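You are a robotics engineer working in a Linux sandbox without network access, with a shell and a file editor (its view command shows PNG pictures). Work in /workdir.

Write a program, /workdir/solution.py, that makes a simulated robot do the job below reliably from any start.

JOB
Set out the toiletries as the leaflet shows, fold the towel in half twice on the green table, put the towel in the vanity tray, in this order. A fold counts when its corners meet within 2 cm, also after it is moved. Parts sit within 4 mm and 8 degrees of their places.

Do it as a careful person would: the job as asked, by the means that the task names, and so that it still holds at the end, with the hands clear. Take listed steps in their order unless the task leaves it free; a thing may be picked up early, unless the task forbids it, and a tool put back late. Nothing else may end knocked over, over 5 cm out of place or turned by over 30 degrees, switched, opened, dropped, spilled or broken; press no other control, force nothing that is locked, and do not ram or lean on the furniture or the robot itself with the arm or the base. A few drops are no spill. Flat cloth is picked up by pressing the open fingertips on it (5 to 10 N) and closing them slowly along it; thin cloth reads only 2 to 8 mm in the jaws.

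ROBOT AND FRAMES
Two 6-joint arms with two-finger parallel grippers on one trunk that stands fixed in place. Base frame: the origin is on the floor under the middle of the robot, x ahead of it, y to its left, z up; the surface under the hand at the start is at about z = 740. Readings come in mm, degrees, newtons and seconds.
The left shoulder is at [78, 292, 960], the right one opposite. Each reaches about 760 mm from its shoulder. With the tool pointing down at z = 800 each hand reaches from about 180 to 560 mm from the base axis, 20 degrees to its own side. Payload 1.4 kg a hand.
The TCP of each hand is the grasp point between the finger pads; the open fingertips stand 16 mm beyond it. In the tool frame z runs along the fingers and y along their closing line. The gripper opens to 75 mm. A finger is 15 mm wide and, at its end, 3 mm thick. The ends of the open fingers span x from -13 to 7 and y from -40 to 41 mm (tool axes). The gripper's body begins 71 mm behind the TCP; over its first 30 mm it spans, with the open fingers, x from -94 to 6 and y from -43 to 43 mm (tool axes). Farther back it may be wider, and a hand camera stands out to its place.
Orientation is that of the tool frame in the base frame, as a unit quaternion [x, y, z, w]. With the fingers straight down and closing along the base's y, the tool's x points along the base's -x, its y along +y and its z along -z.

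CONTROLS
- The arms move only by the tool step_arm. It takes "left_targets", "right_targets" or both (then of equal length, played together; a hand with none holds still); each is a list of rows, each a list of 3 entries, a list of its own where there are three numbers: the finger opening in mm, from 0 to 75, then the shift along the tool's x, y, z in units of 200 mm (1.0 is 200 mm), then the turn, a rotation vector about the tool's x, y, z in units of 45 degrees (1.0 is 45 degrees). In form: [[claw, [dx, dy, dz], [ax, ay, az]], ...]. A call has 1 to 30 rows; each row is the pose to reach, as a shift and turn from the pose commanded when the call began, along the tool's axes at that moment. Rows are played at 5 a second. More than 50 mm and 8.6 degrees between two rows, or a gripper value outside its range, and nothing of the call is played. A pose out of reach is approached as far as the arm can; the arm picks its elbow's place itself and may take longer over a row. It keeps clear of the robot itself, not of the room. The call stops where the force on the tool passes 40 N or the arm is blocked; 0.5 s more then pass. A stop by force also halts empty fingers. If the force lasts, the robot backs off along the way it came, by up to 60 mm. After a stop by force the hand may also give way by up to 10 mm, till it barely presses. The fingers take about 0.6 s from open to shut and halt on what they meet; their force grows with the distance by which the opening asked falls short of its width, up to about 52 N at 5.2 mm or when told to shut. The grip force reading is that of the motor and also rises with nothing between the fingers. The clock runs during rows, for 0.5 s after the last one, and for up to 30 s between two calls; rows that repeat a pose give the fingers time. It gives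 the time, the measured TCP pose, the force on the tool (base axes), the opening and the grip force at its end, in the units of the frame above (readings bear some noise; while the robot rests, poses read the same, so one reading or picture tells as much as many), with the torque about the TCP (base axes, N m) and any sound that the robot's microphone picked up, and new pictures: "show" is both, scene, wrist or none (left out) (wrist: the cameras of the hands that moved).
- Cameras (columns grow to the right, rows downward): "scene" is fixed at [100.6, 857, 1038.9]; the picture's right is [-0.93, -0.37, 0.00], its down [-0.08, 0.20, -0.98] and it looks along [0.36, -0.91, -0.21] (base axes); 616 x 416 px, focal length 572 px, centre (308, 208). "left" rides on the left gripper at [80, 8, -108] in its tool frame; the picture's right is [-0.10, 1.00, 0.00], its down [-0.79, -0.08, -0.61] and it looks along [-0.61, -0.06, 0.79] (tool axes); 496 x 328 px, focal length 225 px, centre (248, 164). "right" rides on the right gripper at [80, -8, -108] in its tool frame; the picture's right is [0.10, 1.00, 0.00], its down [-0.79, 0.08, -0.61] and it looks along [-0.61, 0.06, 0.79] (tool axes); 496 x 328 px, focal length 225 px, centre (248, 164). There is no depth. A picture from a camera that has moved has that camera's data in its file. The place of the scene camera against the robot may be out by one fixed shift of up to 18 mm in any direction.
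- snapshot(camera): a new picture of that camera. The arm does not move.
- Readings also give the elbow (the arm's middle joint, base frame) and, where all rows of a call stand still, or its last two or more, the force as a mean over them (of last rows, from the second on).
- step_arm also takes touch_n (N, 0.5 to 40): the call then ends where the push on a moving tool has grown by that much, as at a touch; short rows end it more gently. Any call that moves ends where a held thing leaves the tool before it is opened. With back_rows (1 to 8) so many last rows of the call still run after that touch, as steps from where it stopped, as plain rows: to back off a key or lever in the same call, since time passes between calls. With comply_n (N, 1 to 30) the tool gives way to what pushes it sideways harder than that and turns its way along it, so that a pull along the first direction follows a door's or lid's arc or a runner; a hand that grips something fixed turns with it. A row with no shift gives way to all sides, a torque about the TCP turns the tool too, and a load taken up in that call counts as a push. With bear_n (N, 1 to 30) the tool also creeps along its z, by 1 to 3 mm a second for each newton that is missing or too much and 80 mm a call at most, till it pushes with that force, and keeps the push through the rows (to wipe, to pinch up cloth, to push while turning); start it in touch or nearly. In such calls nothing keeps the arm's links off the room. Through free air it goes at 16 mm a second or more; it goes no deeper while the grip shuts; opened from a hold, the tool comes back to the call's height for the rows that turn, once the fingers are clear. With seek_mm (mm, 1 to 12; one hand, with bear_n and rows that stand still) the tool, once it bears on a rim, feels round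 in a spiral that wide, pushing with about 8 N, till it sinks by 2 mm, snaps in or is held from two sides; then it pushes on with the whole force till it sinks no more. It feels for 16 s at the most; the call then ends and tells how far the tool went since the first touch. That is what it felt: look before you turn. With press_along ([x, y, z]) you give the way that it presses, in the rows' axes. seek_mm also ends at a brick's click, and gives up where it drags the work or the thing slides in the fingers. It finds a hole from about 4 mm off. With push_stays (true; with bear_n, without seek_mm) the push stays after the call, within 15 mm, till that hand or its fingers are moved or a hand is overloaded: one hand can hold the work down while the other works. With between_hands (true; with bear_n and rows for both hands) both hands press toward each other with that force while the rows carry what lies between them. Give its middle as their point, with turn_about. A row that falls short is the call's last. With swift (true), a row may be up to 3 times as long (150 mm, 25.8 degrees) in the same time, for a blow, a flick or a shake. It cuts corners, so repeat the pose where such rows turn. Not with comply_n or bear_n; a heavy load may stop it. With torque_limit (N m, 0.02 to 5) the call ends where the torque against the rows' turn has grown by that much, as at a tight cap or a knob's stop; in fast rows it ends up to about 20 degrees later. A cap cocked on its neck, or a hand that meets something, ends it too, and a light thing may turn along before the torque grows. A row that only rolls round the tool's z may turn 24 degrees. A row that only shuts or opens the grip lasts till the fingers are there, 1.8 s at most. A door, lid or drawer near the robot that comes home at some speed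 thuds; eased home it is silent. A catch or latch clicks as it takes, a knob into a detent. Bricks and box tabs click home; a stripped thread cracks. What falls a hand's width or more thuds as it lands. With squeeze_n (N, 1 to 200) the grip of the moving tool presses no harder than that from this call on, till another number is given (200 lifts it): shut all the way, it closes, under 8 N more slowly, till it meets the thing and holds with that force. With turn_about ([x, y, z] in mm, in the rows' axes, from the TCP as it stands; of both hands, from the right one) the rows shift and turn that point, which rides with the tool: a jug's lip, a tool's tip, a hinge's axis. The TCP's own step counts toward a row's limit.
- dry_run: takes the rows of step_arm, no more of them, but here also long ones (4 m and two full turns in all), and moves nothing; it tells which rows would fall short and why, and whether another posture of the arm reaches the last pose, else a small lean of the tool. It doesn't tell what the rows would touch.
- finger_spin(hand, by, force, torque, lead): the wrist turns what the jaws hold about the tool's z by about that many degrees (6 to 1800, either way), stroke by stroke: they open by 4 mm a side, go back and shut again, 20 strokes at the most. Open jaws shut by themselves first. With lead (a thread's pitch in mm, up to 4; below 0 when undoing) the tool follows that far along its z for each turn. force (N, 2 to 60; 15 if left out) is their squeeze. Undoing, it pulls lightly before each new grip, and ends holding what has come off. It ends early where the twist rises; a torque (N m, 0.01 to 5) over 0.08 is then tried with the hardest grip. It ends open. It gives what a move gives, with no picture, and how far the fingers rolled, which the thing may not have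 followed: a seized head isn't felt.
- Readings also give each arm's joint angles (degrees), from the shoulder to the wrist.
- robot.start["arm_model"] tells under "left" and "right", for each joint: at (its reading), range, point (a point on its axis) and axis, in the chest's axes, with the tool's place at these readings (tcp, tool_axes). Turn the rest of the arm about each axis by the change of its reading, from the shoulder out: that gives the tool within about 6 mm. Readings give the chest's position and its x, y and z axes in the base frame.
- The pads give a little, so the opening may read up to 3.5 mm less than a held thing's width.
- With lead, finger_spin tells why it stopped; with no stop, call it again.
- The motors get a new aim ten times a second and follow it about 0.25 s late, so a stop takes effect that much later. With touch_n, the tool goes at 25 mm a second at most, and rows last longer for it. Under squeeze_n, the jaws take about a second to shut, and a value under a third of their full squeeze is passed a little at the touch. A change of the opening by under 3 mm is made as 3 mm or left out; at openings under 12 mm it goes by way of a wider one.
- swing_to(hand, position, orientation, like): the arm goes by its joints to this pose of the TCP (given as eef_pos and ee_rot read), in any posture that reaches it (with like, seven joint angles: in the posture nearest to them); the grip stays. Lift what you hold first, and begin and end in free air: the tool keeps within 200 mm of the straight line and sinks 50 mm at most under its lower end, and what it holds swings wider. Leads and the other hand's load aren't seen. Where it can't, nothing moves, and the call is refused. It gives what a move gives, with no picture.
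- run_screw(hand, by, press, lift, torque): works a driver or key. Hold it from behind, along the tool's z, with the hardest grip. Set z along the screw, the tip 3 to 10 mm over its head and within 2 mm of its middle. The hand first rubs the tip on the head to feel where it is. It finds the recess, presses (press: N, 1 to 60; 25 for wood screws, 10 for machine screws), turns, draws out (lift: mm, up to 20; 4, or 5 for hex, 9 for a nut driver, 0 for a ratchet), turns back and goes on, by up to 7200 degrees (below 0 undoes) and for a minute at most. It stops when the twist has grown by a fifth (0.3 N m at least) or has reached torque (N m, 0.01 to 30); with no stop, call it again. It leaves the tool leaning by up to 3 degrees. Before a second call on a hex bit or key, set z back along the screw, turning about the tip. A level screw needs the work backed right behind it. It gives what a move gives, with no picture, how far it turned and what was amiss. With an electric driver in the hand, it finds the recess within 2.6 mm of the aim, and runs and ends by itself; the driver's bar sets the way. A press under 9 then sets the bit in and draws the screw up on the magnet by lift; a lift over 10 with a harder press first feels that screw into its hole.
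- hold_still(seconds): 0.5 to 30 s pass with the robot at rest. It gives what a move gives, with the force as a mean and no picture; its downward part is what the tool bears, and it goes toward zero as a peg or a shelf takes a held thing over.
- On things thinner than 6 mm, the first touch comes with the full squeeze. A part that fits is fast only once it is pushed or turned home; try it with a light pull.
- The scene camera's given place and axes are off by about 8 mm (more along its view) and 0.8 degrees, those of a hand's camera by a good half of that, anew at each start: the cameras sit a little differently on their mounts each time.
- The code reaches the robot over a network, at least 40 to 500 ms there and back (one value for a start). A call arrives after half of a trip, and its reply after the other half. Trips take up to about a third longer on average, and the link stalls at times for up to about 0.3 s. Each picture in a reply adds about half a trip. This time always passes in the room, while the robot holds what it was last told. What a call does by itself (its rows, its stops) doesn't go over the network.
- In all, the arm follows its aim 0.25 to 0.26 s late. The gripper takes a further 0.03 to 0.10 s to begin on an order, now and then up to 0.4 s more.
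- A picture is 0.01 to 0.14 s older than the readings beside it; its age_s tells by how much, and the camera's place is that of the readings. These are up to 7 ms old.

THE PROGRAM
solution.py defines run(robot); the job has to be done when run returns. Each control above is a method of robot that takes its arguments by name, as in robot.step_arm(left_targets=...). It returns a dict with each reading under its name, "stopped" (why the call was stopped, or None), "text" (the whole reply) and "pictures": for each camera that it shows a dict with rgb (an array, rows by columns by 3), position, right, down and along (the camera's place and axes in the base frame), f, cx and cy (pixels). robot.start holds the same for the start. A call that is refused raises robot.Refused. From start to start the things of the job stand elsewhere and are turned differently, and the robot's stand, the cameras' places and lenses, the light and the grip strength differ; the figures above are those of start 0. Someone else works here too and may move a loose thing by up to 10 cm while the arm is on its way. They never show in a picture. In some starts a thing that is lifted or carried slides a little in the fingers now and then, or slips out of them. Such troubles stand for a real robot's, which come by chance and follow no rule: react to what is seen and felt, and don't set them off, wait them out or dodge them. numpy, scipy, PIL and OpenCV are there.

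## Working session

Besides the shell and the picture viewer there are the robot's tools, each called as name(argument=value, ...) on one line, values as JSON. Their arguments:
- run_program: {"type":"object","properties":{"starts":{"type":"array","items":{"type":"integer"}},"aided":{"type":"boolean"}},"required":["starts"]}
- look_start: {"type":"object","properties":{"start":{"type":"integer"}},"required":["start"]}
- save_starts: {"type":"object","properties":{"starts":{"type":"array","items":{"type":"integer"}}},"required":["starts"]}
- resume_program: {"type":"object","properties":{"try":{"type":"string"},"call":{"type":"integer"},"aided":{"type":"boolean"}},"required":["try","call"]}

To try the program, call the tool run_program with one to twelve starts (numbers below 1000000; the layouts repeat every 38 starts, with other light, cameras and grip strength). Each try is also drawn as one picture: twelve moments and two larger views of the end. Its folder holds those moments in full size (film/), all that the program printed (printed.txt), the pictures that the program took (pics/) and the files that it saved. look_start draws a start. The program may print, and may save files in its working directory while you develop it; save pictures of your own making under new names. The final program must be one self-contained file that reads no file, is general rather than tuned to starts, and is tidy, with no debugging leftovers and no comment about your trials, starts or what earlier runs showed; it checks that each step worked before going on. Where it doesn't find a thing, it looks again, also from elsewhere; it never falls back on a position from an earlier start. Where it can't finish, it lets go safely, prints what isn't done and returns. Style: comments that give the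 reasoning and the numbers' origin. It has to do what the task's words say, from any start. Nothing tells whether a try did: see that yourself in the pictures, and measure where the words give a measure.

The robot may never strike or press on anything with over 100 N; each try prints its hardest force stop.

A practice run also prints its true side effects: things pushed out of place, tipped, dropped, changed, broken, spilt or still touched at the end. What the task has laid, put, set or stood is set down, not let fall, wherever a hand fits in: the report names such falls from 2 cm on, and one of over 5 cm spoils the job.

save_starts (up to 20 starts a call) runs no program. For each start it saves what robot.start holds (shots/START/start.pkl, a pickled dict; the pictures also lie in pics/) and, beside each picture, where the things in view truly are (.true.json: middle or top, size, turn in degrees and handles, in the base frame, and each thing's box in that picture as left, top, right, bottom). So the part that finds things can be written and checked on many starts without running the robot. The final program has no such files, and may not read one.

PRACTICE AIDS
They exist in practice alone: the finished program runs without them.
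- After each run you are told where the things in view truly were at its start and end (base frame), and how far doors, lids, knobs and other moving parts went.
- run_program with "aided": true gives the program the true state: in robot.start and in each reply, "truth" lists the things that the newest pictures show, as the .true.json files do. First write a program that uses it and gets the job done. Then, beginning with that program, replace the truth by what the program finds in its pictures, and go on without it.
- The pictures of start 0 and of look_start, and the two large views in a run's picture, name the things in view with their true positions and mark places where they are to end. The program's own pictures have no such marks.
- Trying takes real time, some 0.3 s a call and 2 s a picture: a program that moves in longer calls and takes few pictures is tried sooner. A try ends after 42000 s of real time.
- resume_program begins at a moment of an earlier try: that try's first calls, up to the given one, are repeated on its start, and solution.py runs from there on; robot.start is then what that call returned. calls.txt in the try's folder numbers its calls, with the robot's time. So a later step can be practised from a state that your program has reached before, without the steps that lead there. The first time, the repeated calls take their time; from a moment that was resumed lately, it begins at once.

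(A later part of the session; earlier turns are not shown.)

View /workdir/v/a.png

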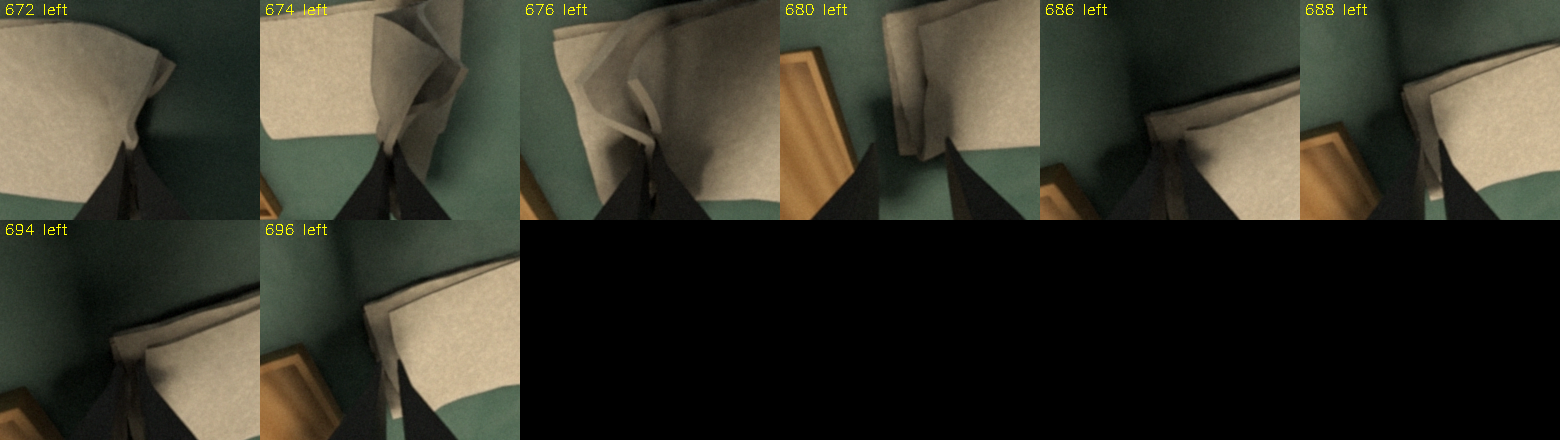

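```bash
cd /workdir && ls && wc -l src/*.py && cat src/00_head.py src/10_arm.py
```

```text
both.py
build.py
ck0.py
col0.py
col1.py
col2.py
col3.pkl
col3.py
col4.py
col5.py
col6.pkl
col6.py
col7.py
dr0.py
ed.py
exp
fr0.pkl
fr0.py
fr1.py
fr2.py
it0.py
it1.pkl
it1.py
it2.py
it3.py
it4.pkl
it4.py
it5.py
it6.py
it7.py
it8.py
it9.py
kin.py
ks.py
lay.py
mont.py
nf.sh
pics
pl0.py
pl1.py
pl2.py
pl3.py
rm0.py
rp.py
runs
shots
shots.py
solution.py
src
st0.py
start0
summ.py
t1.py
tip0.py
tip1.py
tr0.py
tr1.pkl
tr1.py
tr2.pkl
tr2.py
tr3.py
tr4.py
v
    90 src/00_head.py
   306 src/10_arm.py
    86 src/20_view.py
   289 src/30_tray.py
   172 src/40_room.py
   170 src/50_items.py
   355 src/55_setout.py
   314 src/60_towel.py
   144 src/dev.py
  1926 total
"""Set out the toiletries, fold the towel twice and lay it in the vanity tray.

Lengths are in mm and angles in degrees, in the base frame unless said otherwise.
"""
import cv2
import numpy as np
from scipy import ndimage
from scipy.spatial.transform import Rotation

TABLE_Z = 740.0
UP = np.array([0.0, 0.0, 1.0])
OPEN = 75.0
TIP = 16.0  # the fingertips stand this far beyond the TCP


class Failure(Exception):
    """A step did not work."""


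class Slipped(Failure):
    """The hand has lost what it held."""


# ---------------------------------------------------------------- geometry

def turn(degrees):
    """Rotation matrices for rotation vectors."""
    return Rotation.from_rotvec(np.radians(degrees)).as_matrix()


def turn_of(matrix):
    """Rotation vectors for rotation matrices."""
    return np.degrees(Rotation.from_matrix(matrix).as_rotvec())


def tool(yaw, pitch=0.0, roll=0.0):
    """Tool axes. With no pitch the fingers point down and the camera looks
    toward `yaw`; pitch swings the fingertips out that way."""
    angles = np.stack(np.broadcast_arrays(yaw, -np.asarray(pitch), roll), -1)
    return Rotation.from_euler("ZYX", angles, degrees=True).as_matrix() @ np.diag([-1.0, 1.0, -1.0])


def align(a, b):
    """The smallest rotation that turns the unit vector a into b."""
    axis = np.cross(a, b)
    return turn(unit(axis) * np.degrees(np.arctan2(norm(axis), np.dot(a, b))))


def heading(yaw):
    """Level unit vectors."""
    yaw = np.radians(yaw)
    return np.stack([np.cos(yaw), np.sin(yaw), 0 * yaw], -1)


def bearing(v):
    return np.degrees(np.arctan2(v[..., 1], v[..., 0]))


def wrap(angle, period=360.0):
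    return (angle + period / 2) % period - period / 2


def norm(v):
    return np.linalg.norm(v, axis=-1)


def unit(v):
    return v / (norm(v)[..., None] + 1e-9)


def at(xy, z):
    """The given points, moved to height z."""
    xy = np.asarray(xy, float)[..., :2]
    return np.concatenate([xy, np.broadcast_to(z, xy.shape[:-1])[..., None]], -1)


def grid(*axes):
    return np.stack(np.meshgrid(*axes, indexing="ij"), -1)


def between(rows, places):
    """Rows read off at fractional places."""
    return np.stack([np.interp(places, np.arange(len(rows)), column) for column in np.transpose(rows)], -1)


def apply(R, v):
    """R @ v for stacks of matrices and vectors."""
    return np.einsum("...ij,...j->...i", R, v)


# ---------------------------------------------------------------- the arms

# A joint trails its command by this much, as friction holds it against its soft drive.
DRAG = np.array([0.26, 0.72, 0.55, 0.48, 0.38, 0.33])
# The drives' stiffness, N mm per degree.
STIFFNESS = np.array([1300.0, 1300.0, 1300.0, 250.0, 250.0, 250.0])
# Half the play between motor and link. Gravity takes it up in the three pitch joints.
PLAY = np.array([0.12, 0.0, 0.0, 0.0, 0.08, 0.0])
# Hand drawn in before its own shoulder, fingers down, high over the table.
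PARKED = np.array([0.0, 2.0, 98.0, 80.0, 90.0, 0.0])
# What the arm's controller keeps the hand out of: a column under each shoulder, and the plate
# that both stand on (its upper front corner).
COLUMN_RADIUS, COLUMN_TOP, PLINTH = 70.0, 960.0, np.array([163.0, 425.0, 858.0])
# The corners of the open fingertips that stand highest in a hand picture (tool axes).
TIP_MARKS = np.array([[7.0, -39.25, 14.0], [7.0, 39.25, 14.0]])


class Arm:
    """Kinematics of one arm, as read and as calibrated, and its present state."""

    def __init__(self, name, start):
        model, picture = start["arm_model"][name], start["pictures"][name]
        chest, axes = np.array(start["chest position"]), np.array(start["chest axes"])
        self.name = name
        self.joints = [i for i, axis in enumerate(model["axis"]) if np.any(axis)]
        self.q0 = np.array(model["at"])[self.joints]
        self.low, self.high = np.array(model["range"])[self.joints].T
        self.points = np.array(model["point"])[self.joints] @ axes + chest
        self.axes = unit(np.array(model["axis"])[self.joints] @ axes)
        self.p0 = np.array(model["tcp"]) @ axes + chest
        self.R0 = turn(turn_of((np.array(model["tool_axes"]) @ axes).T))
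        self.eye = self.R0.T @ (picture["position"] - self.p0)
        self.eye_axes = self.R0.T @ camera_axes(picture)
        self.base = self.points[0]
        # Joint offsets (6), shift of the whole arm (3), the camera's turn (3) and shift (3) on its mount.
        self.errors = np.zeros(15)
        self.q = self.q0.copy()
        self.command = self.q0.copy()
        self.slack = np.zeros(6)
        self.gap = self.opening = OPEN  # as asked and as read
        self.force = np.zeros(3)
        self.white = table_colour(picture["rgb"])

    def chain(self, q):
        """TCP, tool axes, joint points and joint axes for rows of joint angles."""
        q = np.atleast_2d(q)
        R, t, points, axes = np.tile(np.eye(3), (len(q), 1, 1)), 0.0, [], []
        for i in range(6):
            points.append(R @ self.points[i] + t)
            axes.append(R @ self.axes[i])
            R = R @ turn(np.outer(q[:, i] - self.q0[i], self.axes[i]))
            t = points[i] - R @ self.points[i]
        return R @ self.p0 + t, R @ self.R0, np.stack(points, 1), np.stack(axes, 1)

    def jacobian(self, q):
        """Shift of the TCP and turn of the tool per degree of each joint."""
        p, _, points, axes = self.chain(q)
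        return np.concatenate([np.radians(np.cross(axes, p[:, None] - points)), axes], 2).transpose(0, 2, 1)

    def lean(self, q):
        """What to add to the commands for each newton that the hand is to press down."""
        return -np.degrees(self.jacobian(q)[:, 2]) / STIFFNESS

    def pose(self, q=None):
        """Where the hand truly is at these motor angles (by default, now)."""
        q = self.q + self.slack if q is None else q
        links = q + self.errors[:6]
        links[..., 1] += 0.25 * np.sin(np.radians(q[..., 1]))  # the arm bends as it leans out
        p, R = self.chain(links)[:2]
        p = p + self.errors[6:9]
        return (p, R) if q.ndim > 1 else (p[0], R[0])

    def mount(self):
        """The camera's true place and axes in the tool frame."""
        return self.eye + self.errors[12:], turn(self.errors[9:12]) @ self.eye_axes

    def camera(self, p, R):
        eye, axes = self.mount()
        return p + R @ eye, R @ axes

    def solve(self, p, R, seed=None, margin=2.0):
        """Motor angles that truly bring the hand to the poses, and whether they do."""
        single = np.ndim(p) == 1 and np.ndim(R) == 2
        n = max(len(np.atleast_2d(p)), R.size // 9)
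        p, R = np.broadcast_to(p, (n, 3)), np.broadcast_to(R, (n, 3, 3))
        if seed is None:
            seed = np.tile([0.0, 25.0, 80.0, 50.0, 90.0, 0.0], (n, 1))
            azimuth = bearing(p + R @ [-44.0, 0.0, -167.0] - self.base)  # of the wrist's middle
            seed[:, 0] = self.axes[0, 2] * azimuth
            seed[:, 5] = self.axes[0, 2] * wrap(azimuth + 90 - bearing(R[:, :, 1]))
        q, miss = self.converge(np.broadcast_to(seed, (n, 6)), p, R, 3.0, margin)
        reached = miss < 0.5
        if not reached.all():  # then the place matters more than the tilt
            q[~reached] = self.converge(q[~reached], p[~reached], R[~reached], 0.3, margin)[0]
        reached &= self.elbow_room(q) > 2 * margin
        return (q[0], reached[0]) if single else (q, reached)

    def elbow_room(self, q):
        """For rows of angles, how far the hand stays from the robot's own body."""
        (p, R), balls = self.chain(q)[:2], hand_balls(60.0)
        centres = p[:, None] + balls[:, :3] @ R.transpose(0, 2, 1)
        column = norm(at(centres - self.base, np.maximum(centres[..., 2] - COLUMN_TOP, 0))) - COLUMN_RADIUS
        plinth = norm(np.maximum(np.maximum(centres, centres * [1, -1, 1]) - PLINTH, 0))
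        return (np.minimum(column, plinth) - balls[:, 3]).min(1)

    def converge(self, q, p, R, mm_per_degree, margin):
        """Damped Newton steps within the joints' ranges. Returns the angles and what they miss by."""
        weight = np.repeat([1, mm_per_degree], 3)
        low, high = self.low + margin, self.high - margin
        low[2] = 20 + margin  # the elbow is straight at 14 degrees
        for _ in range(14):
            now_p, now_R = self.pose(q)
            miss = np.c_[p - now_p, turn_of(R @ now_R.transpose(0, 2, 1))] * weight
            if np.abs(miss).max() < 0.01:
                break
            J = self.jacobian(q + self.errors[:6]) * weight[:, None]
            for _ in range(2):  # the second time without the joints that push against their stops
                Jt = J.transpose(0, 2, 1)
                step = np.linalg.solve(Jt @ J + 0.02 * np.eye(6), Jt @ miss[..., None])[..., 0]
                J = J * ~(((q <= low) & (step < 0)) | ((q >= high) & (step > 0)))[:, None]
            q = np.clip(q + step / np.maximum(1, np.abs(step).max(1, keepdims=True) / 25), low, high)
        return np.array(q), norm(miss)

    def read(self, reply):
        """Take over a reply. Joints are read to 0.1 degrees, a millimetre at the
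        hand; the finer reading of the TCP sharpens them."""
        q = np.array(reply[self.name + "_joint angles"])[self.joints]
        J = self.jacobian(q)[0, :3]
        miss = reply[self.name + "_eef_pos"] - self.chain(q)[0][0]
        self.follow(q + np.linalg.solve(J.T @ J + 10 * np.eye(6), J.T @ miss))
        self.opening = reply[self.name + "_finger_gap"]
        self.force = np.array(reply[self.name + "_wrist_force"])

    def follow(self, q):
        self.slack = np.clip(self.slack - (q - self.q), -PLAY, PLAY)
        self.q = q


def hand_balls(gap):
    """Balls (x, y, z, radius in tool axes) that fill out the fingers, the gripper and its camera."""
    finger = [(0, 2, 10, 6), (0, 4, -5, 7), (-14, 4, -5, 7), (-3, 7, -24, 11), (-26, 7, -24, 11),
              (-8, 11, -50, 16), (-40, 10, -52, 16), (-78, 8, -62, 16)]
    balls = [(x, side * (gap / 2 + y), z, r) for x, y, z, r in finger for side in (-1, 1)]
    balls += [(x, y, -84, 22) for x in (-16, -44, -74) for y in (-24, 24)]
    balls += [(-44, 0, -130, 38), (-44, 0, -185, 38), (-100, 0, -185, 48),
              (10, 0, -120, 10), (35, 0, -120, 10), (60, 0, -120, 10), (88, 0, -118, 17)]
    return np.array(balls, float)


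class Body:
    """Moves the arms and takes their pictures."""

    def __init__(self, robot):
        self.robot = robot
        self.left, self.right = self.arms = [Arm(name, robot.start) for name in ("left", "right")]

    def call(self, control, **arguments):
        reply = getattr(self.robot, control)(**arguments)
        for arm in self.arms:
            arm.read(reply)
        return reply

    def anchor(self, arm):
        """Rows count from the commanded pose, which no reading gives. Command the present pose
        outright, so that it is known from here on."""
        p, R = self.chain_pose(arm)
        like = np.zeros(7)
        like[arm.joints] = arm.command = arm.q.copy()
        try:
            self.call("swing_to", hand=arm.name, position=p.tolist(),
                      orientation=Rotation.from_matrix(R).as_quat().tolist(), like=like.tolist())
        except self.robot.Refused as refusal:  #dbg
            note("anchor refused", refusal)  #dbg
        except self.robot.Refused:
            pass  # the reading is then the best guess

    @staticmethod
    def chain_pose(arm):
        p, R = arm.chain(arm.q)[:2]
        return p[0], R[0]

    def play(self, tracks, **options):
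        """Send rows of commanded joint angles and openings, {arm: (angles, gaps)}."""
        tracks = split_long_rows(tracks)
        for first in range(0, max(len(angles) for angles, _ in tracks.values()), 30):
            targets = {}
            for arm, (angles, gaps) in tracks.items():
                angles, gaps = angles[first:first + 30], gaps[first:first + 30]
                p, R = arm.chain(np.r_[[arm.command], angles])[:2]
                shifts, turns = (p[1:] - p[0]) @ R[0] / 200, turn_of(R[0].T @ R[1:]) / 45
                targets[arm.name + "_targets"] = [[float(np.clip(g, 0, OPEN)), s.tolist(), t.tolist()]
                                                  for g, s, t in zip(gaps, shifts, turns)]
            reply = self.call("step_arm", **targets, **options)
            for arm, (angles, _) in tracks.items():
                arm.command, arm.gap = angles[:first + 30][-1], targets[arm.name + "_targets"][-1][0]
            if reply["stopped"]:
                note("STOPPED", reply["stopped"])  #dbg
                for arm in tracks:
                    self.anchor(arm)
                raise (Slipped if "left the tool" in reply["stopped"] else Failure)(reply["stopped"])
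            for arm in tracks:
                if arm.name + " hand out of reach" in reply["text"]:
                    short = norm(arm.pose(arm.command)[0] - arm.pose()[0])
                    self.anchor(arm)
                    if short > 15:
                        raise Failure("the %s arm did not get to its goal" % arm.name)

    def track(self, tracks, press=0.0, **options):
        """Lead the joints along rows of angles, commanding each ahead by its drag."""
        commands = {}
        for arm, (angles, gaps) in tracks.items():
            lead, leads = np.clip(arm.command - arm.q, -DRAG, DRAG), []
            for q in angles:
                lead = np.clip(lead + 12 * (q - arm.q), -DRAG, DRAG)
                leads.append(lead)
                arm.follow(q)
            commands[arm] = (angles + leads + press * arm.lean(angles), gaps)
        self.play(commands, **options)

    def move_all(self, paths, speed=150.0, **options):
        """Move hands together in straight lines through {arm: [(p, R) or (p, R, gap), ...]}."""
        knots, spans = {}, 1e-3
        for arm, path in paths.items():
            p, R = (np.array([now] + [knot[i] for knot in path]) for i, now in enumerate(arm.pose()))
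            gaps = [arm.gap]
            for knot in path:
                gaps.append(knot[2] if len(knot) > 2 else gaps[-1])
            turns = turn_of(R[1:] @ R[:-1].transpose(0, 2, 1))
            knots[arm] = p, R, turns, gaps
            spans = np.maximum(spans, np.maximum(norm(np.diff(p, axis=0)) / speed, norm(turns) / 30))
        share = timing(spans)
        leg = np.minimum(share.astype(int), len(spans) - 1)
        part = (share - leg)[:, None]
        tracks = {}
        for arm, (p, R, turns, gaps) in knots.items():
            angles, reached = arm.solve(p[leg] + part * (p[leg + 1] - p[leg]), turn(part * turns[leg]) @ R[leg], arm.q)
            if norm(arm.pose(angles)[0] - p[leg] - part * (p[leg + 1] - p[leg])).max() > 2: note("unreached rows", arm.name, int((~reached).sum()), len(reached), p[-1])  #dbg
            tracks[arm] = angles, np.interp(share, np.arange(len(gaps)), gaps)
        self.track(tracks, **options)

    def move(self, arm, *path, **options):
        self.move_all({arm: path}, **options)

    def swing(self, goals, speed=190.0):
        """Move by the joints to {arm: angles}, or through rows of them. That stays in reach all the way."""
        stops, spans = {arm: np.vstack([arm.q, q]) for arm, q in goals.items()}, 1e-3
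        for arm, q in stops.items():
            p, R = arm.pose(between(q, np.linspace(0, len(q) - 1, 10 * len(q) - 9)))
            steps = np.maximum(norm(np.diff(p, axis=0)) / speed, norm(turn_of(R[1:] @ R[:-1].transpose(0, 2, 1))) / 32)
            spans = np.maximum(spans, 10 * steps.reshape(-1, 10).max(1))
        self.track({arm: (between(q, timing(spans)), arm.gap) for arm, q in stops.items()})

    def nudge(self, arm, tip, goal):
        """A small step of a point of the tool toward a goal. Any joint that turns back sticks and then jumps, so
        only the shoulder and the wrist are used: on the way down they keep their direction."""
        (p, R), J, fine = arm.pose(), arm.jacobian(arm.q)[0], [1, 3, 4]
        step, lead = np.zeros(6), arm.command - arm.q
        step[fine] = np.linalg.solve((J[:3] + np.radians(np.cross(J[3:].T, R @ tip)).T)[:, fine], goal - p - R @ tip)
        pull = np.sign(step) * np.clip(np.sign(step) * lead, 0.7 * DRAG, 1.3 * DRAG)
        lead = np.where(np.abs(step) > 0.09, step + pull, np.clip(lead, -0.5 * DRAG, 0.5 * DRAG))
        self.play({arm: ((arm.q + lead)[None], arm.gap)})
        p, R = arm.pose()
        return p + R @ tip

    def lower(self, arm, tip, goal):
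        """Let a point of the tool down to a goal, in steps so short that the soft arm presses with 3 N at most.
        Returns where the point has got to."""
        step = np.clip(-2.5 * arm.jacobian(arm.q)[0, 2] @ arm.lean(arm.q)[0], 4, 9)
        halts, point = 0, arm.pose()[0] + arm.pose()[1] @ tip
        while halts < 2 and point[2] > goal[2] + 0.5:
            before, point = point, self.nudge(arm, tip, at(goal, max(point[2] - step, goal[2] - 2.5)))
            halts += point[2] > before[2] - 1.2
            note("    lower", point - goal)  #dbg
        return point

    def grip(self, arm, gap, rows=1, press=0.0, **options):
        """Work the fingers, over that many rows, with the arm at rest or first made to press down (N)."""
        gaps = np.r_[[arm.gap] * (2 if press else 0), np.linspace(arm.gap, gap, rows + 1)[1:]]
        leans = np.outer(np.linspace(0.7, 1, len(gaps)), press * arm.lean(arm.q))
        self.play({arm: (arm.command + leans, gaps)}, **options)

    def look(self, arm):
        self.call("hold_still", seconds=0.5)  # a picture is older than its pose, so the arm must be at rest
        return View(arm, self.robot.snapshot(camera=arm.name)["pictures"][arm.name])


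def split_long_rows(tracks):
    """Put in rows wherever a step would come near the limit of 50 mm and 8.6 degrees."""
    rows, parts = {}, 1
    for arm, (angles, gaps) in tracks.items():
        rows[arm] = np.c_[np.r_[[arm.command], angles], np.r_[arm.gap, np.broadcast_to(gaps, len(angles))]]
        p, R = arm.chain(rows[arm][:, :6])[:2]
        sizes = np.maximum(norm(np.diff(p, axis=0)) / 48, norm(turn_of(R[1:] @ R[:-1].transpose(0, 2, 1))) / 7.6)
        parts = np.maximum(parts, np.ceil(sizes).astype(int))
    for arm, r in rows.items():
        rows[arm] = np.concatenate([np.linspace(a, b, n + 1)[1:] for a, b, n in zip(r, r[1:], parts)])
    return {arm: (r[:, :6], r[:, 6]) for arm, r in rows.items()}


def timing(spans):
    """How far along legs of these durations (s) each row is, easing in and out over two rows."""
    ends = np.r_[0, np.cumsum(spans)]
    steps = np.convolve(np.ones(int(np.ceil(5 * ends[-1]))), [1, 2, 1])
    return np.interp(np.cumsum(steps) / steps.sum() * ends[-1], ends, np.arange(len(ends)))
```

```bash
cd /workdir && cat src/60_towel.py
```

```text
# ---------------------------------------------------------------- the towel

SIZE = np.array([395.0, 277.0])
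CLOTH = 5.0  # its thickness
PINCH = np.array([2.0, 0.0, 16.0])  # where the shut fingertips meet the table (tool axes)
TAB = 25.0  # so much of an edge is taken between the fingers
JAWS = 44.0  # their opening for that
FOOT, PLEAT, SHORT, SHIFT = 9.0, 34.0, 14.0, 8.0
HEM = 22.0  # an edge is held this far from its corners


def strain(arm, points, nearest, farthest):
    """A cost for working outside these distances from the shoulder."""
    radius = norm((points - arm.base)[..., :2])
    return np.maximum(nearest - radius, 0) ** 2 / 100 + np.maximum(radius - farthest, 0) ** 2 / 400


class Outline:
    """The towel as seen from above: what no picture shows to be bare table."""

    def __init__(self, room, views, around):
        self.views, self.chart = views, Chart(around[:2] - 420, around[:2] + 420, 2.0)
        cells = at(self.chart.cells, TABLE_Z + CLOTH)
        seen = sum(view.sample(view.free, cells) > 0.9 for view in views)
        bare = sum(view.sample(view.table(), cells) > 0.5 for view in views)
        rest = (bare <= 0.3 * seen) & (room.chart.read(room.bare, cells) > 3)
        self.mask = largest(ndimage.binary_opening(rest & (seen > 0), np.ones((13, 13))))
        self.mask = ndimage.binary_dilation(self.mask, iterations=30,
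                                            mask=ndimage.binary_opening(rest & (seen > 0), iterations=1))
        self.mask = ndimage.binary_fill_holes(self.mask)
        self.unseen = cells[ndimage.binary_dilation(self.mask, iterations=2) & rest & (seen < 2)]
        self.points = cells[self.mask]
        self.middle = self.points.mean(0)
        self.cover = len(self.points) * self.chart.step ** 2 / SIZE.prod()
        ring = max(cv2.findContours(self.mask.astype(np.uint8), cv2.RETR_EXTERNAL, cv2.CHAIN_APPROX_NONE)[0], key=len)
        ring = ndimage.gaussian_filter1d(cells[ring[:, 0, 1], ring[:, 0, 0]], 1.2, axis=0, mode="wrap")
        way = np.r_[0, np.cumsum(norm(np.diff(ring, axis=0)))]
        # The rim runs anticlockwise in steps of 4 mm.
        self.rim = rim = between(ring, np.interp(np.arange(0, way[-1], 4), way, np.arange(len(way))))
        self.normals = np.cross(unit(np.roll(rim, -2, 0) - np.roll(rim, 2, 0)), UP)
        self.bends = wrap(bearing(np.roll(rim, -9, 0) - np.roll(rim, -2, 0))
                          - bearing(np.roll(rim, 2, 0) - np.roll(rim, 9, 0)))

    def frame(self, size):
        """The rectangle of this size that holds the outline and shares most edge with it: corners, anticlockwise
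        and starting with a long side."""
        shifts, best = np.arange(-120, 121, 2.0), []
        for yaw in np.arange(0, 180, 1.5):
            axes = turn(yaw * UP)[:, :2]
            own = ((self.rim - self.middle) @ axes)[..., None] - shifts
            out = np.abs(own) - size[:, None] / 2
            facing = np.sign(own) * (self.normals @ axes)[..., None] > 0.96
            score = (facing / (1 + (out / 6) ** 2) - np.clip(out - 6, 0, 20) / 10).sum(0) - 0.1 * np.abs(shifts)
            best.append((score.max(1).sum(), yaw, *shifts[score.argmax(1)]))
        _, yaw, *shift = max(best)
        return self.middle + (shift + size / 2 * [[-1, -1], [1, -1], [1, 1], [-1, 1]]) @ turn(yaw * UP)[:, :2].T


def sharpen_corner(view, corner, inward, z=TABLE_Z + CLOTH / 2):
    """Where a square corner of cloth on the bare table lies, from a guess of it and of its diagonal's bearing."""
    cloth = cv2.GaussianBlur(view.free * (1 - 2 * view.table().astype(np.float32)), (0, 0), 1.0)
    leg = grid(np.arange(8, 60, 6), [-5, -3, -1, 1, 3, 5]).reshape(-1, 2)
    probes, signs = at(np.r_[leg, leg[:, ::-1]], 0.0), np.tile(np.sign(leg[:, 1]), 2)
    for step, count in ((2.5, 20), (0.6, 5)):
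        places = at(corner[:2] + grid(*[step * np.arange(-count, count + 1)] * 2).reshape(-1, 2), z)
        yaws = inward + step * np.arange(-6, 7, 2)
        scores = view.sample(cloth, places[:, None, None] + probes @ turn(np.outer(45 - yaws, UP))) @ signs
        i, j = np.unravel_index(scores.argmax(), scores.shape)
        corner, inward = places[i], yaws[j]
    note("  corner", view.arm.name, corner, inward, scores.max() / len(signs))  #dbg
    return corner if scores.max() > 0.5 * len(signs) else None


class Hold:
    """One or both hands on an edge of the towel. They are led by a point of that edge and by the bearing `inward`,
    across the edge, in which the cloth lay from it at first."""

    def __init__(self, room, places, *stations):
        """`places` tells where each arm grips: how far inward and to the left of the point. Of the two ways in
        which a hand can be turned, it takes the one that suits all stations (point, inward)."""
        self.room, self.body, self.places = room, room.body, {arm: at(place, 0.0) for arm, place in places.items()}
        self.pitches = {}
        self.turns = {arm: min((90, -90), key=lambda side: max(
            abs(wrap(inward + side - bearing(self.spot(arm, point, inward) - arm.base))) for point, inward in stations))
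            for arm in places}

    def spot(self, arm, point, inward):
        return point + turn(inward * UP) @ self.places[arm]

    def pose(self, arm, point, inward, tilt=0.0, gap=0.0):
        """The arm's pose. A tilt of the fingers toward `inward` only bends the cloth, while any other turn twists it.
        Open fingers keep exactly to the tilt."""
        off, pitch, lean = grid([-16, -8, 0, 8, 16], np.arange(-20, 61, 5), [0] if gap else np.arange(-80, 81, 8)).reshape(-1, 3).T
        R = turn(np.outer(-tilt - lean, heading(inward + 90))) @ tool(inward + self.turns[arm] + off, pitch)
        p = self.spot(arm, point, inward) - R @ PINCH
        cost = 2 * np.abs(off) + 0.6 * np.abs(lean) + (1.5 if self.pitches else 0.7) * np.abs(pitch - self.pitches.get(arm, 0))
        for elbow in (58, 42, 0) if point[2] < TABLE_Z + 70 else (0,):
            best = self.room.best_pose(arm, p, R, cost, gap, ["arms"], margin=5.0, elbow=elbow)
            if best is not None:
                self.pitch = pitch[best]
                self.info = (off[best], pitch[best], lean[best])  #dbg
                return p[best], R[best]
        raise Failure("a part of the towel is out of reach")

    def hover(self, point, inward, tilt):
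        """Open the hands over their places and look."""
        for arm in self.places:
            p, R = self.pose(arm, point - JAWS / 2 * heading(inward), inward, tilt, JAWS)
            self.room.travel(arm, p + 75 * UP, R)
            self.body.grip(arm, JAWS, squeeze_n=200)
        return [self.body.look(arm) for arm in self.places]

    def pinch(self, point, inward, tilt):
        """The inner finger holds the cloth down while the outer one sweeps the edge up against it."""
        gaps, tracks, starts = np.r_[np.linspace(JAWS, 0, 18), 0, 0], {}, {}
        across = heading(inward) * np.cos(np.radians(tilt)) + UP * np.sin(np.radians(tilt))
        for arm in self.places:
            p, R = self.pose(arm, point + UP, inward, tilt, JAWS)
            self.pitches[arm], tracks[arm] = self.pitch, (p - gaps[:, None] / 2 * across, R)
            starts[arm] = [(tracks[arm][0][0] + z * UP, R) for z in (35, 0)]
        self.body.move_all(starts, speed=70)
        for arm in tracks: note("  down", arm.name, (arm.pose()[0] - tracks[arm][0][0]) @ turn(inward * UP), "pitch", self.pitches[arm], "J3", arm.q[2], arm.force)  #dbg
        try:
            self.body.track({arm: (arm.solve(p, R, arm.q)[0], gaps) for arm, (p, R) in tracks.items()},
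                            press=np.interp(gaps, [14, 32], [6.0, 1.0])[:, None])
        except Slipped:  # the cloth gives way between the pads as it rises
            for arm in tracks:
                self.body.grip(arm, 0, rows=3, press=5.0)
        for arm in tracks: note("  pinch", arm.name, (arm.pose()[0] - tracks[arm][0][-1]) @ turn(inward * UP), "gap", arm.opening, arm.force)  #dbg
        self.check()

    def check(self):
        if min(arm.opening for arm in self.places) < 1:
            raise Slipped("the towel is not in the fingers")

    def lead(self, stations, speed=100.0):
        """Go through (point, inward) or (point, inward, tilt)."""
        self.body.move_all({arm: [self.pose(arm, *station) for station in stations] for arm in self.places}, speed)
        for arm in self.places: note("  led", arm.name, (arm.pose()[0] - self.pose(arm, *stations[-1])[0]) @ turn(stations[-1][1] * UP), np.array(self.info), "gap", arm.opening)  #dbg
        self.check()

    def let_go(self, outward):
        """Open toward the side on which the edge is to fall, and rise."""
        poses = {arm: arm.pose() for arm in self.places}
        self.body.move_all({arm: [(p + 4 * UP + 12 * heading(outward), R, 24), (p + 22 * UP + 25 * heading(outward), R, JAWS)]
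                            for arm, (p, R) in poses.items()}, speed=25)
        self.body.move_all({arm: [(p + 85 * UP + 25 * heading(outward), R)] for arm, (p, R) in poses.items()})


class Towel:
    def __init__(self, room):
        self.room, self.body, self.arm = room, room.body, room.body.left
        hidden = (room.bare > 10) & (room.seen > 1) & (room.green <= 0.2 * room.seen)
        self.middle = at(room.chart.cells.reshape(-1, 2)[room.chart.depth(hidden).argmax()], TABLE_Z)
        x, y, yaw = grid(np.arange(-195, -40, 10), np.arange(340, 640, 10), np.arange(-50, 31, 5)).reshape(-1, 3).T
        places, yaw = room.tray.to_room(at(np.c_[x, y], TABLE_Z)), yaw + room.tray.yaw
        strip = at(np.array([[0, 1], [0, -1], [1, -1], [1, 1]]) * SIZE[::-1] / 2, 0.0)
        corners = places[:, None] + strip @ turn(np.outer(-yaw, UP))
        cost = (20 * self.off_table(corners, 50) + strain(self.body.left, corners, 280, 450).sum(1)
                + strain(self.body.right, corners[:, 1:3], 280, np.array([440, 520])).sum(1))
        self.site = places[cost.argmin()], yaw[cost.argmin()]  # the middle of the folded towel's open edge, and its inward
        note("site", self.site[0], self.site[1], room.tray.to_own(self.site[0]), cost.min())  #dbg

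    def survey(self, distance=430):
        self.room.make_way(self.arm)
        if self.arm.gap:
            self.body.grip(self.arm, 0)
        views = list(filter(None, (self.room.look_at(self.arm, self.middle, distance, side) for side in (-14, 14))))
        for _ in range(3):
            outline = Outline(self.room, views, self.middle)
            if len(outline.unseen) < 30:
                break
            spot = outline.unseen[norm(outline.unseen - outline.middle).argmax()]
            views += filter(None, [self.room.look_at(self.arm, (spot + outline.middle) / 2, distance)])
        self.middle = outline.middle
        shot(self.room, outline)  #dbg
        return outline

    def off_table(self, corners, margin):
        marks = np.concatenate([corners, (corners + np.roll(corners, 1, -2)) / 2], -2)
        return (np.maximum(margin - self.room.chart.read(self.room.bare, marks), 0) ** 2 / 80).sum(-1)

    def awkwardness(self, corners):
        """For the two long sides of rectangles: how hard it is for both hands to take them by their ends."""
        left, right = corners[..., ::2, :], corners[..., 1::2, :]
        askew = wrap(bearing(left - right) - 90 - self.site[1])
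        return strain(self.body.left, left, 250, 470) + strain(self.body.right, right, 250, 530) + askew ** 2 / 200

    def misplacement(self, corners):
        """How badly rectangles lie: off the bare table, or where the arms work poorly."""
        return self.off_table(corners, 30) + 12 * np.sqrt(9 + self.awkwardness(corners).min(-1)) - 36

    def best_stroke(self, outline, corners, tired):
        """The straight stroke (from, to) that promises to open most of what the outline lacks of its frame."""
        ways, middle = heading(np.arange(0, 360, 15.0)), outline.middle
        lack = np.maximum((corners @ ways.T).max(0) - (outline.rim @ ways.T).max(0) - 6, 0)
        ends = (outline.rim @ ways.T).argmax(0)
        sharp = ndimage.maximum_filter1d(outline.bends, 5, mode="wrap")[ends] > 75
        inner = outline.points[outline.chart.depth(outline.mask)[outline.mask] > 20]
        inner = inner[self.within_reach(inner)]
        ahead, aside = (inner - middle) @ ways.T, (inner - middle) @ np.cross(ways, UP).T
        which = np.tile(np.repeat(np.arange(len(ways)), 5), 2)
        start = inner[np.repeat(np.r_[ahead.argmax(0), (ahead - np.abs(aside)).argmax(0)], 5)]
        way = heading(bearing(start - middle) + np.tile([-50, -25, 0, 25, 50], 2 * len(ways)))
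        pushed = np.maximum((outline.rim @ way.T).max(0) - (start * way).sum(1) - 50, 0)
        centre, turned, unrolled = np.tile(middle, (len(start), 1)), np.zeros(len(start)), 0.0
        best = (-np.inf, None, None)
        for length in np.arange(20, 341, 20.0):
            # A sheet dragged at one point turns as a body would whose radius of gyration is 130 mm.
            lever = start + (length - 10) * way - centre
            spin = np.cross(lever, 20 * way) / (130 ** 2 + norm(lever)[:, None] ** 2)
            shift = 20 * way - np.cross(spin, lever)
            centre, turned = centre + shift, turned + np.degrees(spin[:, 2])
            # What is tucked under at the trailing side sticks to the table and unrolls at half the speed.
            outward = heading(bearing(ways) + turned[:, None])
            moves = shift[:, None] + np.cross(spin[:, None], 180 * outward)
            back = -(moves * outward).sum(2)
            unrolled = unrolled + back / 2 * (back > 0.8 * norm(moves))
            gain = np.minimum(lack, np.maximum(unrolled - 15, 0)).sum(1) / 4
            gain += np.minimum(lack[which], length / 2) * np.where(sharp[which], 1.0, 0.2) * (pushed < 20)
            gain *= np.prod([1 - 0.7 * np.maximum(way @ old, 0) ** 8 for old in tired] or [1], 0)
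            after = centre[:, None] + (corners - middle) @ turn(turned[:, None] * UP).transpose(0, 2, 1)
            worth = gain - 0.5 * self.misplacement(after) - 0.2 * pushed - 0.02 * length
            worth[~self.within_reach(start + length * way)] = -np.inf
            i = worth.argmax()
            if worth[i] > best[0]:
                best = worth[i], start[i], start[i] + length * way[i]
                why = gain[i], self.misplacement(corners), self.misplacement(after)[i], pushed[i], turned[i]  #dbg
        note("stroke", np.array(why), "lack", lack.max())  #dbg
        return best[0] + 0.5 * self.misplacement(corners), best[1], best[2]

    def within_reach(self, points):
        radius = norm((points - self.arm.base)[..., :2])
        return (radius > 210) & (radius < 630) & (self.room.chart.read(self.room.bare, points) > 30)

    def spread(self):
        """Stroke the towel until it lies flat with a long side in reach. Returns that side's left and right end."""
        tired, before = [], 0.0
        for _ in range(18):
            outline = self.survey()
            corners = outline.frame(SIZE)
            for a, b in zip(corners, np.roll(corners, 1, 0)): mark(a, (255, 255, 255), to=b)  #dbg
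            flat = norm(corners[:, None] - outline.rim).min(1).max() < 16 and outline.cover > 0.93
            tired = tired[-3:] if outline.cover < before + 0.03 and not flat else []
            worth, start, end = self.best_stroke(outline, corners, tired)
            ends = corners.reshape(2, 2, 3)[self.awkwardness(corners).argmin()]
            if flat and worth < 5 and self.room.chart.read(self.room.bare, ends).min() > 18:
                return ends
            mark(start, (0, 255, 255), "%.0f" % worth, to=end)  #dbg
            self.stroke(start, end)
            tired, before = tired + [unit(end - start)], outline.cover
            self.middle = corners.mean(0) + 0.7 * (end - start)
        raise Failure("the towel could not be spread out")

    def stroke(self, start, end):
        """Lay the fingertips lightly on the cloth and take it along."""
        arm, gap, poses = self.arm, 26.0, []
        off, pitch = grid(np.arange(-45, 46, 7.5), np.arange(0, 76, 4)).reshape(-1, 2).T
        R = tool(bearing((start + end) / 2 - arm.base) + off, pitch)
        for point in at(np.linspace(start, end, 3), TABLE_Z + 3):
            best = self.room.best_pose(arm, point - R @ PINCH, R, 0.5 * pitch + np.abs(off), gap, margin=6.0)
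            if best is None:
                raise Failure("a part of the towel is out of reach")
            poses.append((point - R[best] @ PINCH, R[best]))
        p, R = poses[0]
        self.room.travel(arm, p + 90 * UP, R)
        self.body.move(arm, (p + 60 * UP, R, gap), (p, R), speed=90)
        self.body.move(arm, *poses[1:], speed=90, press=2.0)
        p, R = arm.pose()
        self.body.move(arm, (at(p, TABLE_Z + 120), R))

    def first_fold(self, ends):
        """Hang the towel from both hands by a long side, lay its lower half down away from the robot, and bring
        the upper half back over it."""
        body, (site, ahead) = self.body, self.site

        def line(left, right):
            return at((left + right) / 2, TABLE_Z), bearing(left - right) - 90

        def corners_in(views, ends):
            ends = [sharpen_corner(view, end, line(*ends)[1] + side) for view, end, side in zip(views, ends, (-45, 45))]
            if ends[0] is None or ends[1] is None or abs(norm(ends[0] - ends[1]) - SIZE[0]) > 15:
                raise Failure("the towel's corners are not where they should be")
            return ends

        def over(point, inward, *steps):
            return [(point + (forth - grip) * heading(inward) + up * UP, inward) for forth, up in steps]

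        grip = FOOT + PLEAT / 2
        span, hang, half = SIZE[0] / 2 - HEM, SIZE[1] - FOOT - PLEAT, SIZE[1] / 2
        hold = Hold(self.room, {body.left: (grip, span), body.right: (grip, -span)}, line(*ends), self.site)
        ends = corners_in(hold.hover(*line(*ends), PLEAT), ends)
        point, inward = line(*ends)
        tw(self, "hover")  #dbg
        grips = (hold.land(point + 3 * UP, inward) - at(ends, 0.0)) @ turn(inward * UP)
        hold.work_fingers(0, 5.0)
        tw(self, "pinched", "left", "right")  #dbg
        hold.check()
        hold.lead(over(point, inward, (grip + 5, 40), (grip + 40, 150), (grip + 40, hang + 25)))
        hold.lead([over(point + part * (site - point), inward + part * wrap(ahead - inward), (grip + 40 - part * (grip + 45), hang + 25))[0]
                   for part in np.linspace(0, 1, 4)[1:]])
        hold.lead(over(site, ahead, (20, hang - 2), (60, hang - 20), (half + 55, hang - half - 10)), speed=70)
        tw(self, "half laid")  #dbg
        arc = [(half - (hang - half) * np.sin(a), 8 + 0.85 * (hang - half) * np.cos(a)) for a in np.radians([0, 25, 50])]
        hold.lead(over(site, ahead, *arc), speed=70)
        ends = corners_in([body.look(arm) for arm in body.arms], site + np.outer([0.5, -0.5], SIZE[0] * heading(ahead + 90)))
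        point, inward = line(*ends)
        hold.places = dict(zip(body.arms, at((ends - point) @ turn(inward * UP) + grips + [SHORT, -SHIFT, 0], 0.0)))
        hold.land(point + 9 * UP, inward)
        tw(self, "down", "left", "right")  #dbg
        hold.work_fingers(PLEAT + 4, 3.0, -SHORT * heading(inward))
        hold.rise()
        tw(self, "FOLD1", "scene", "left", "right")  #dbg
        return ends
```

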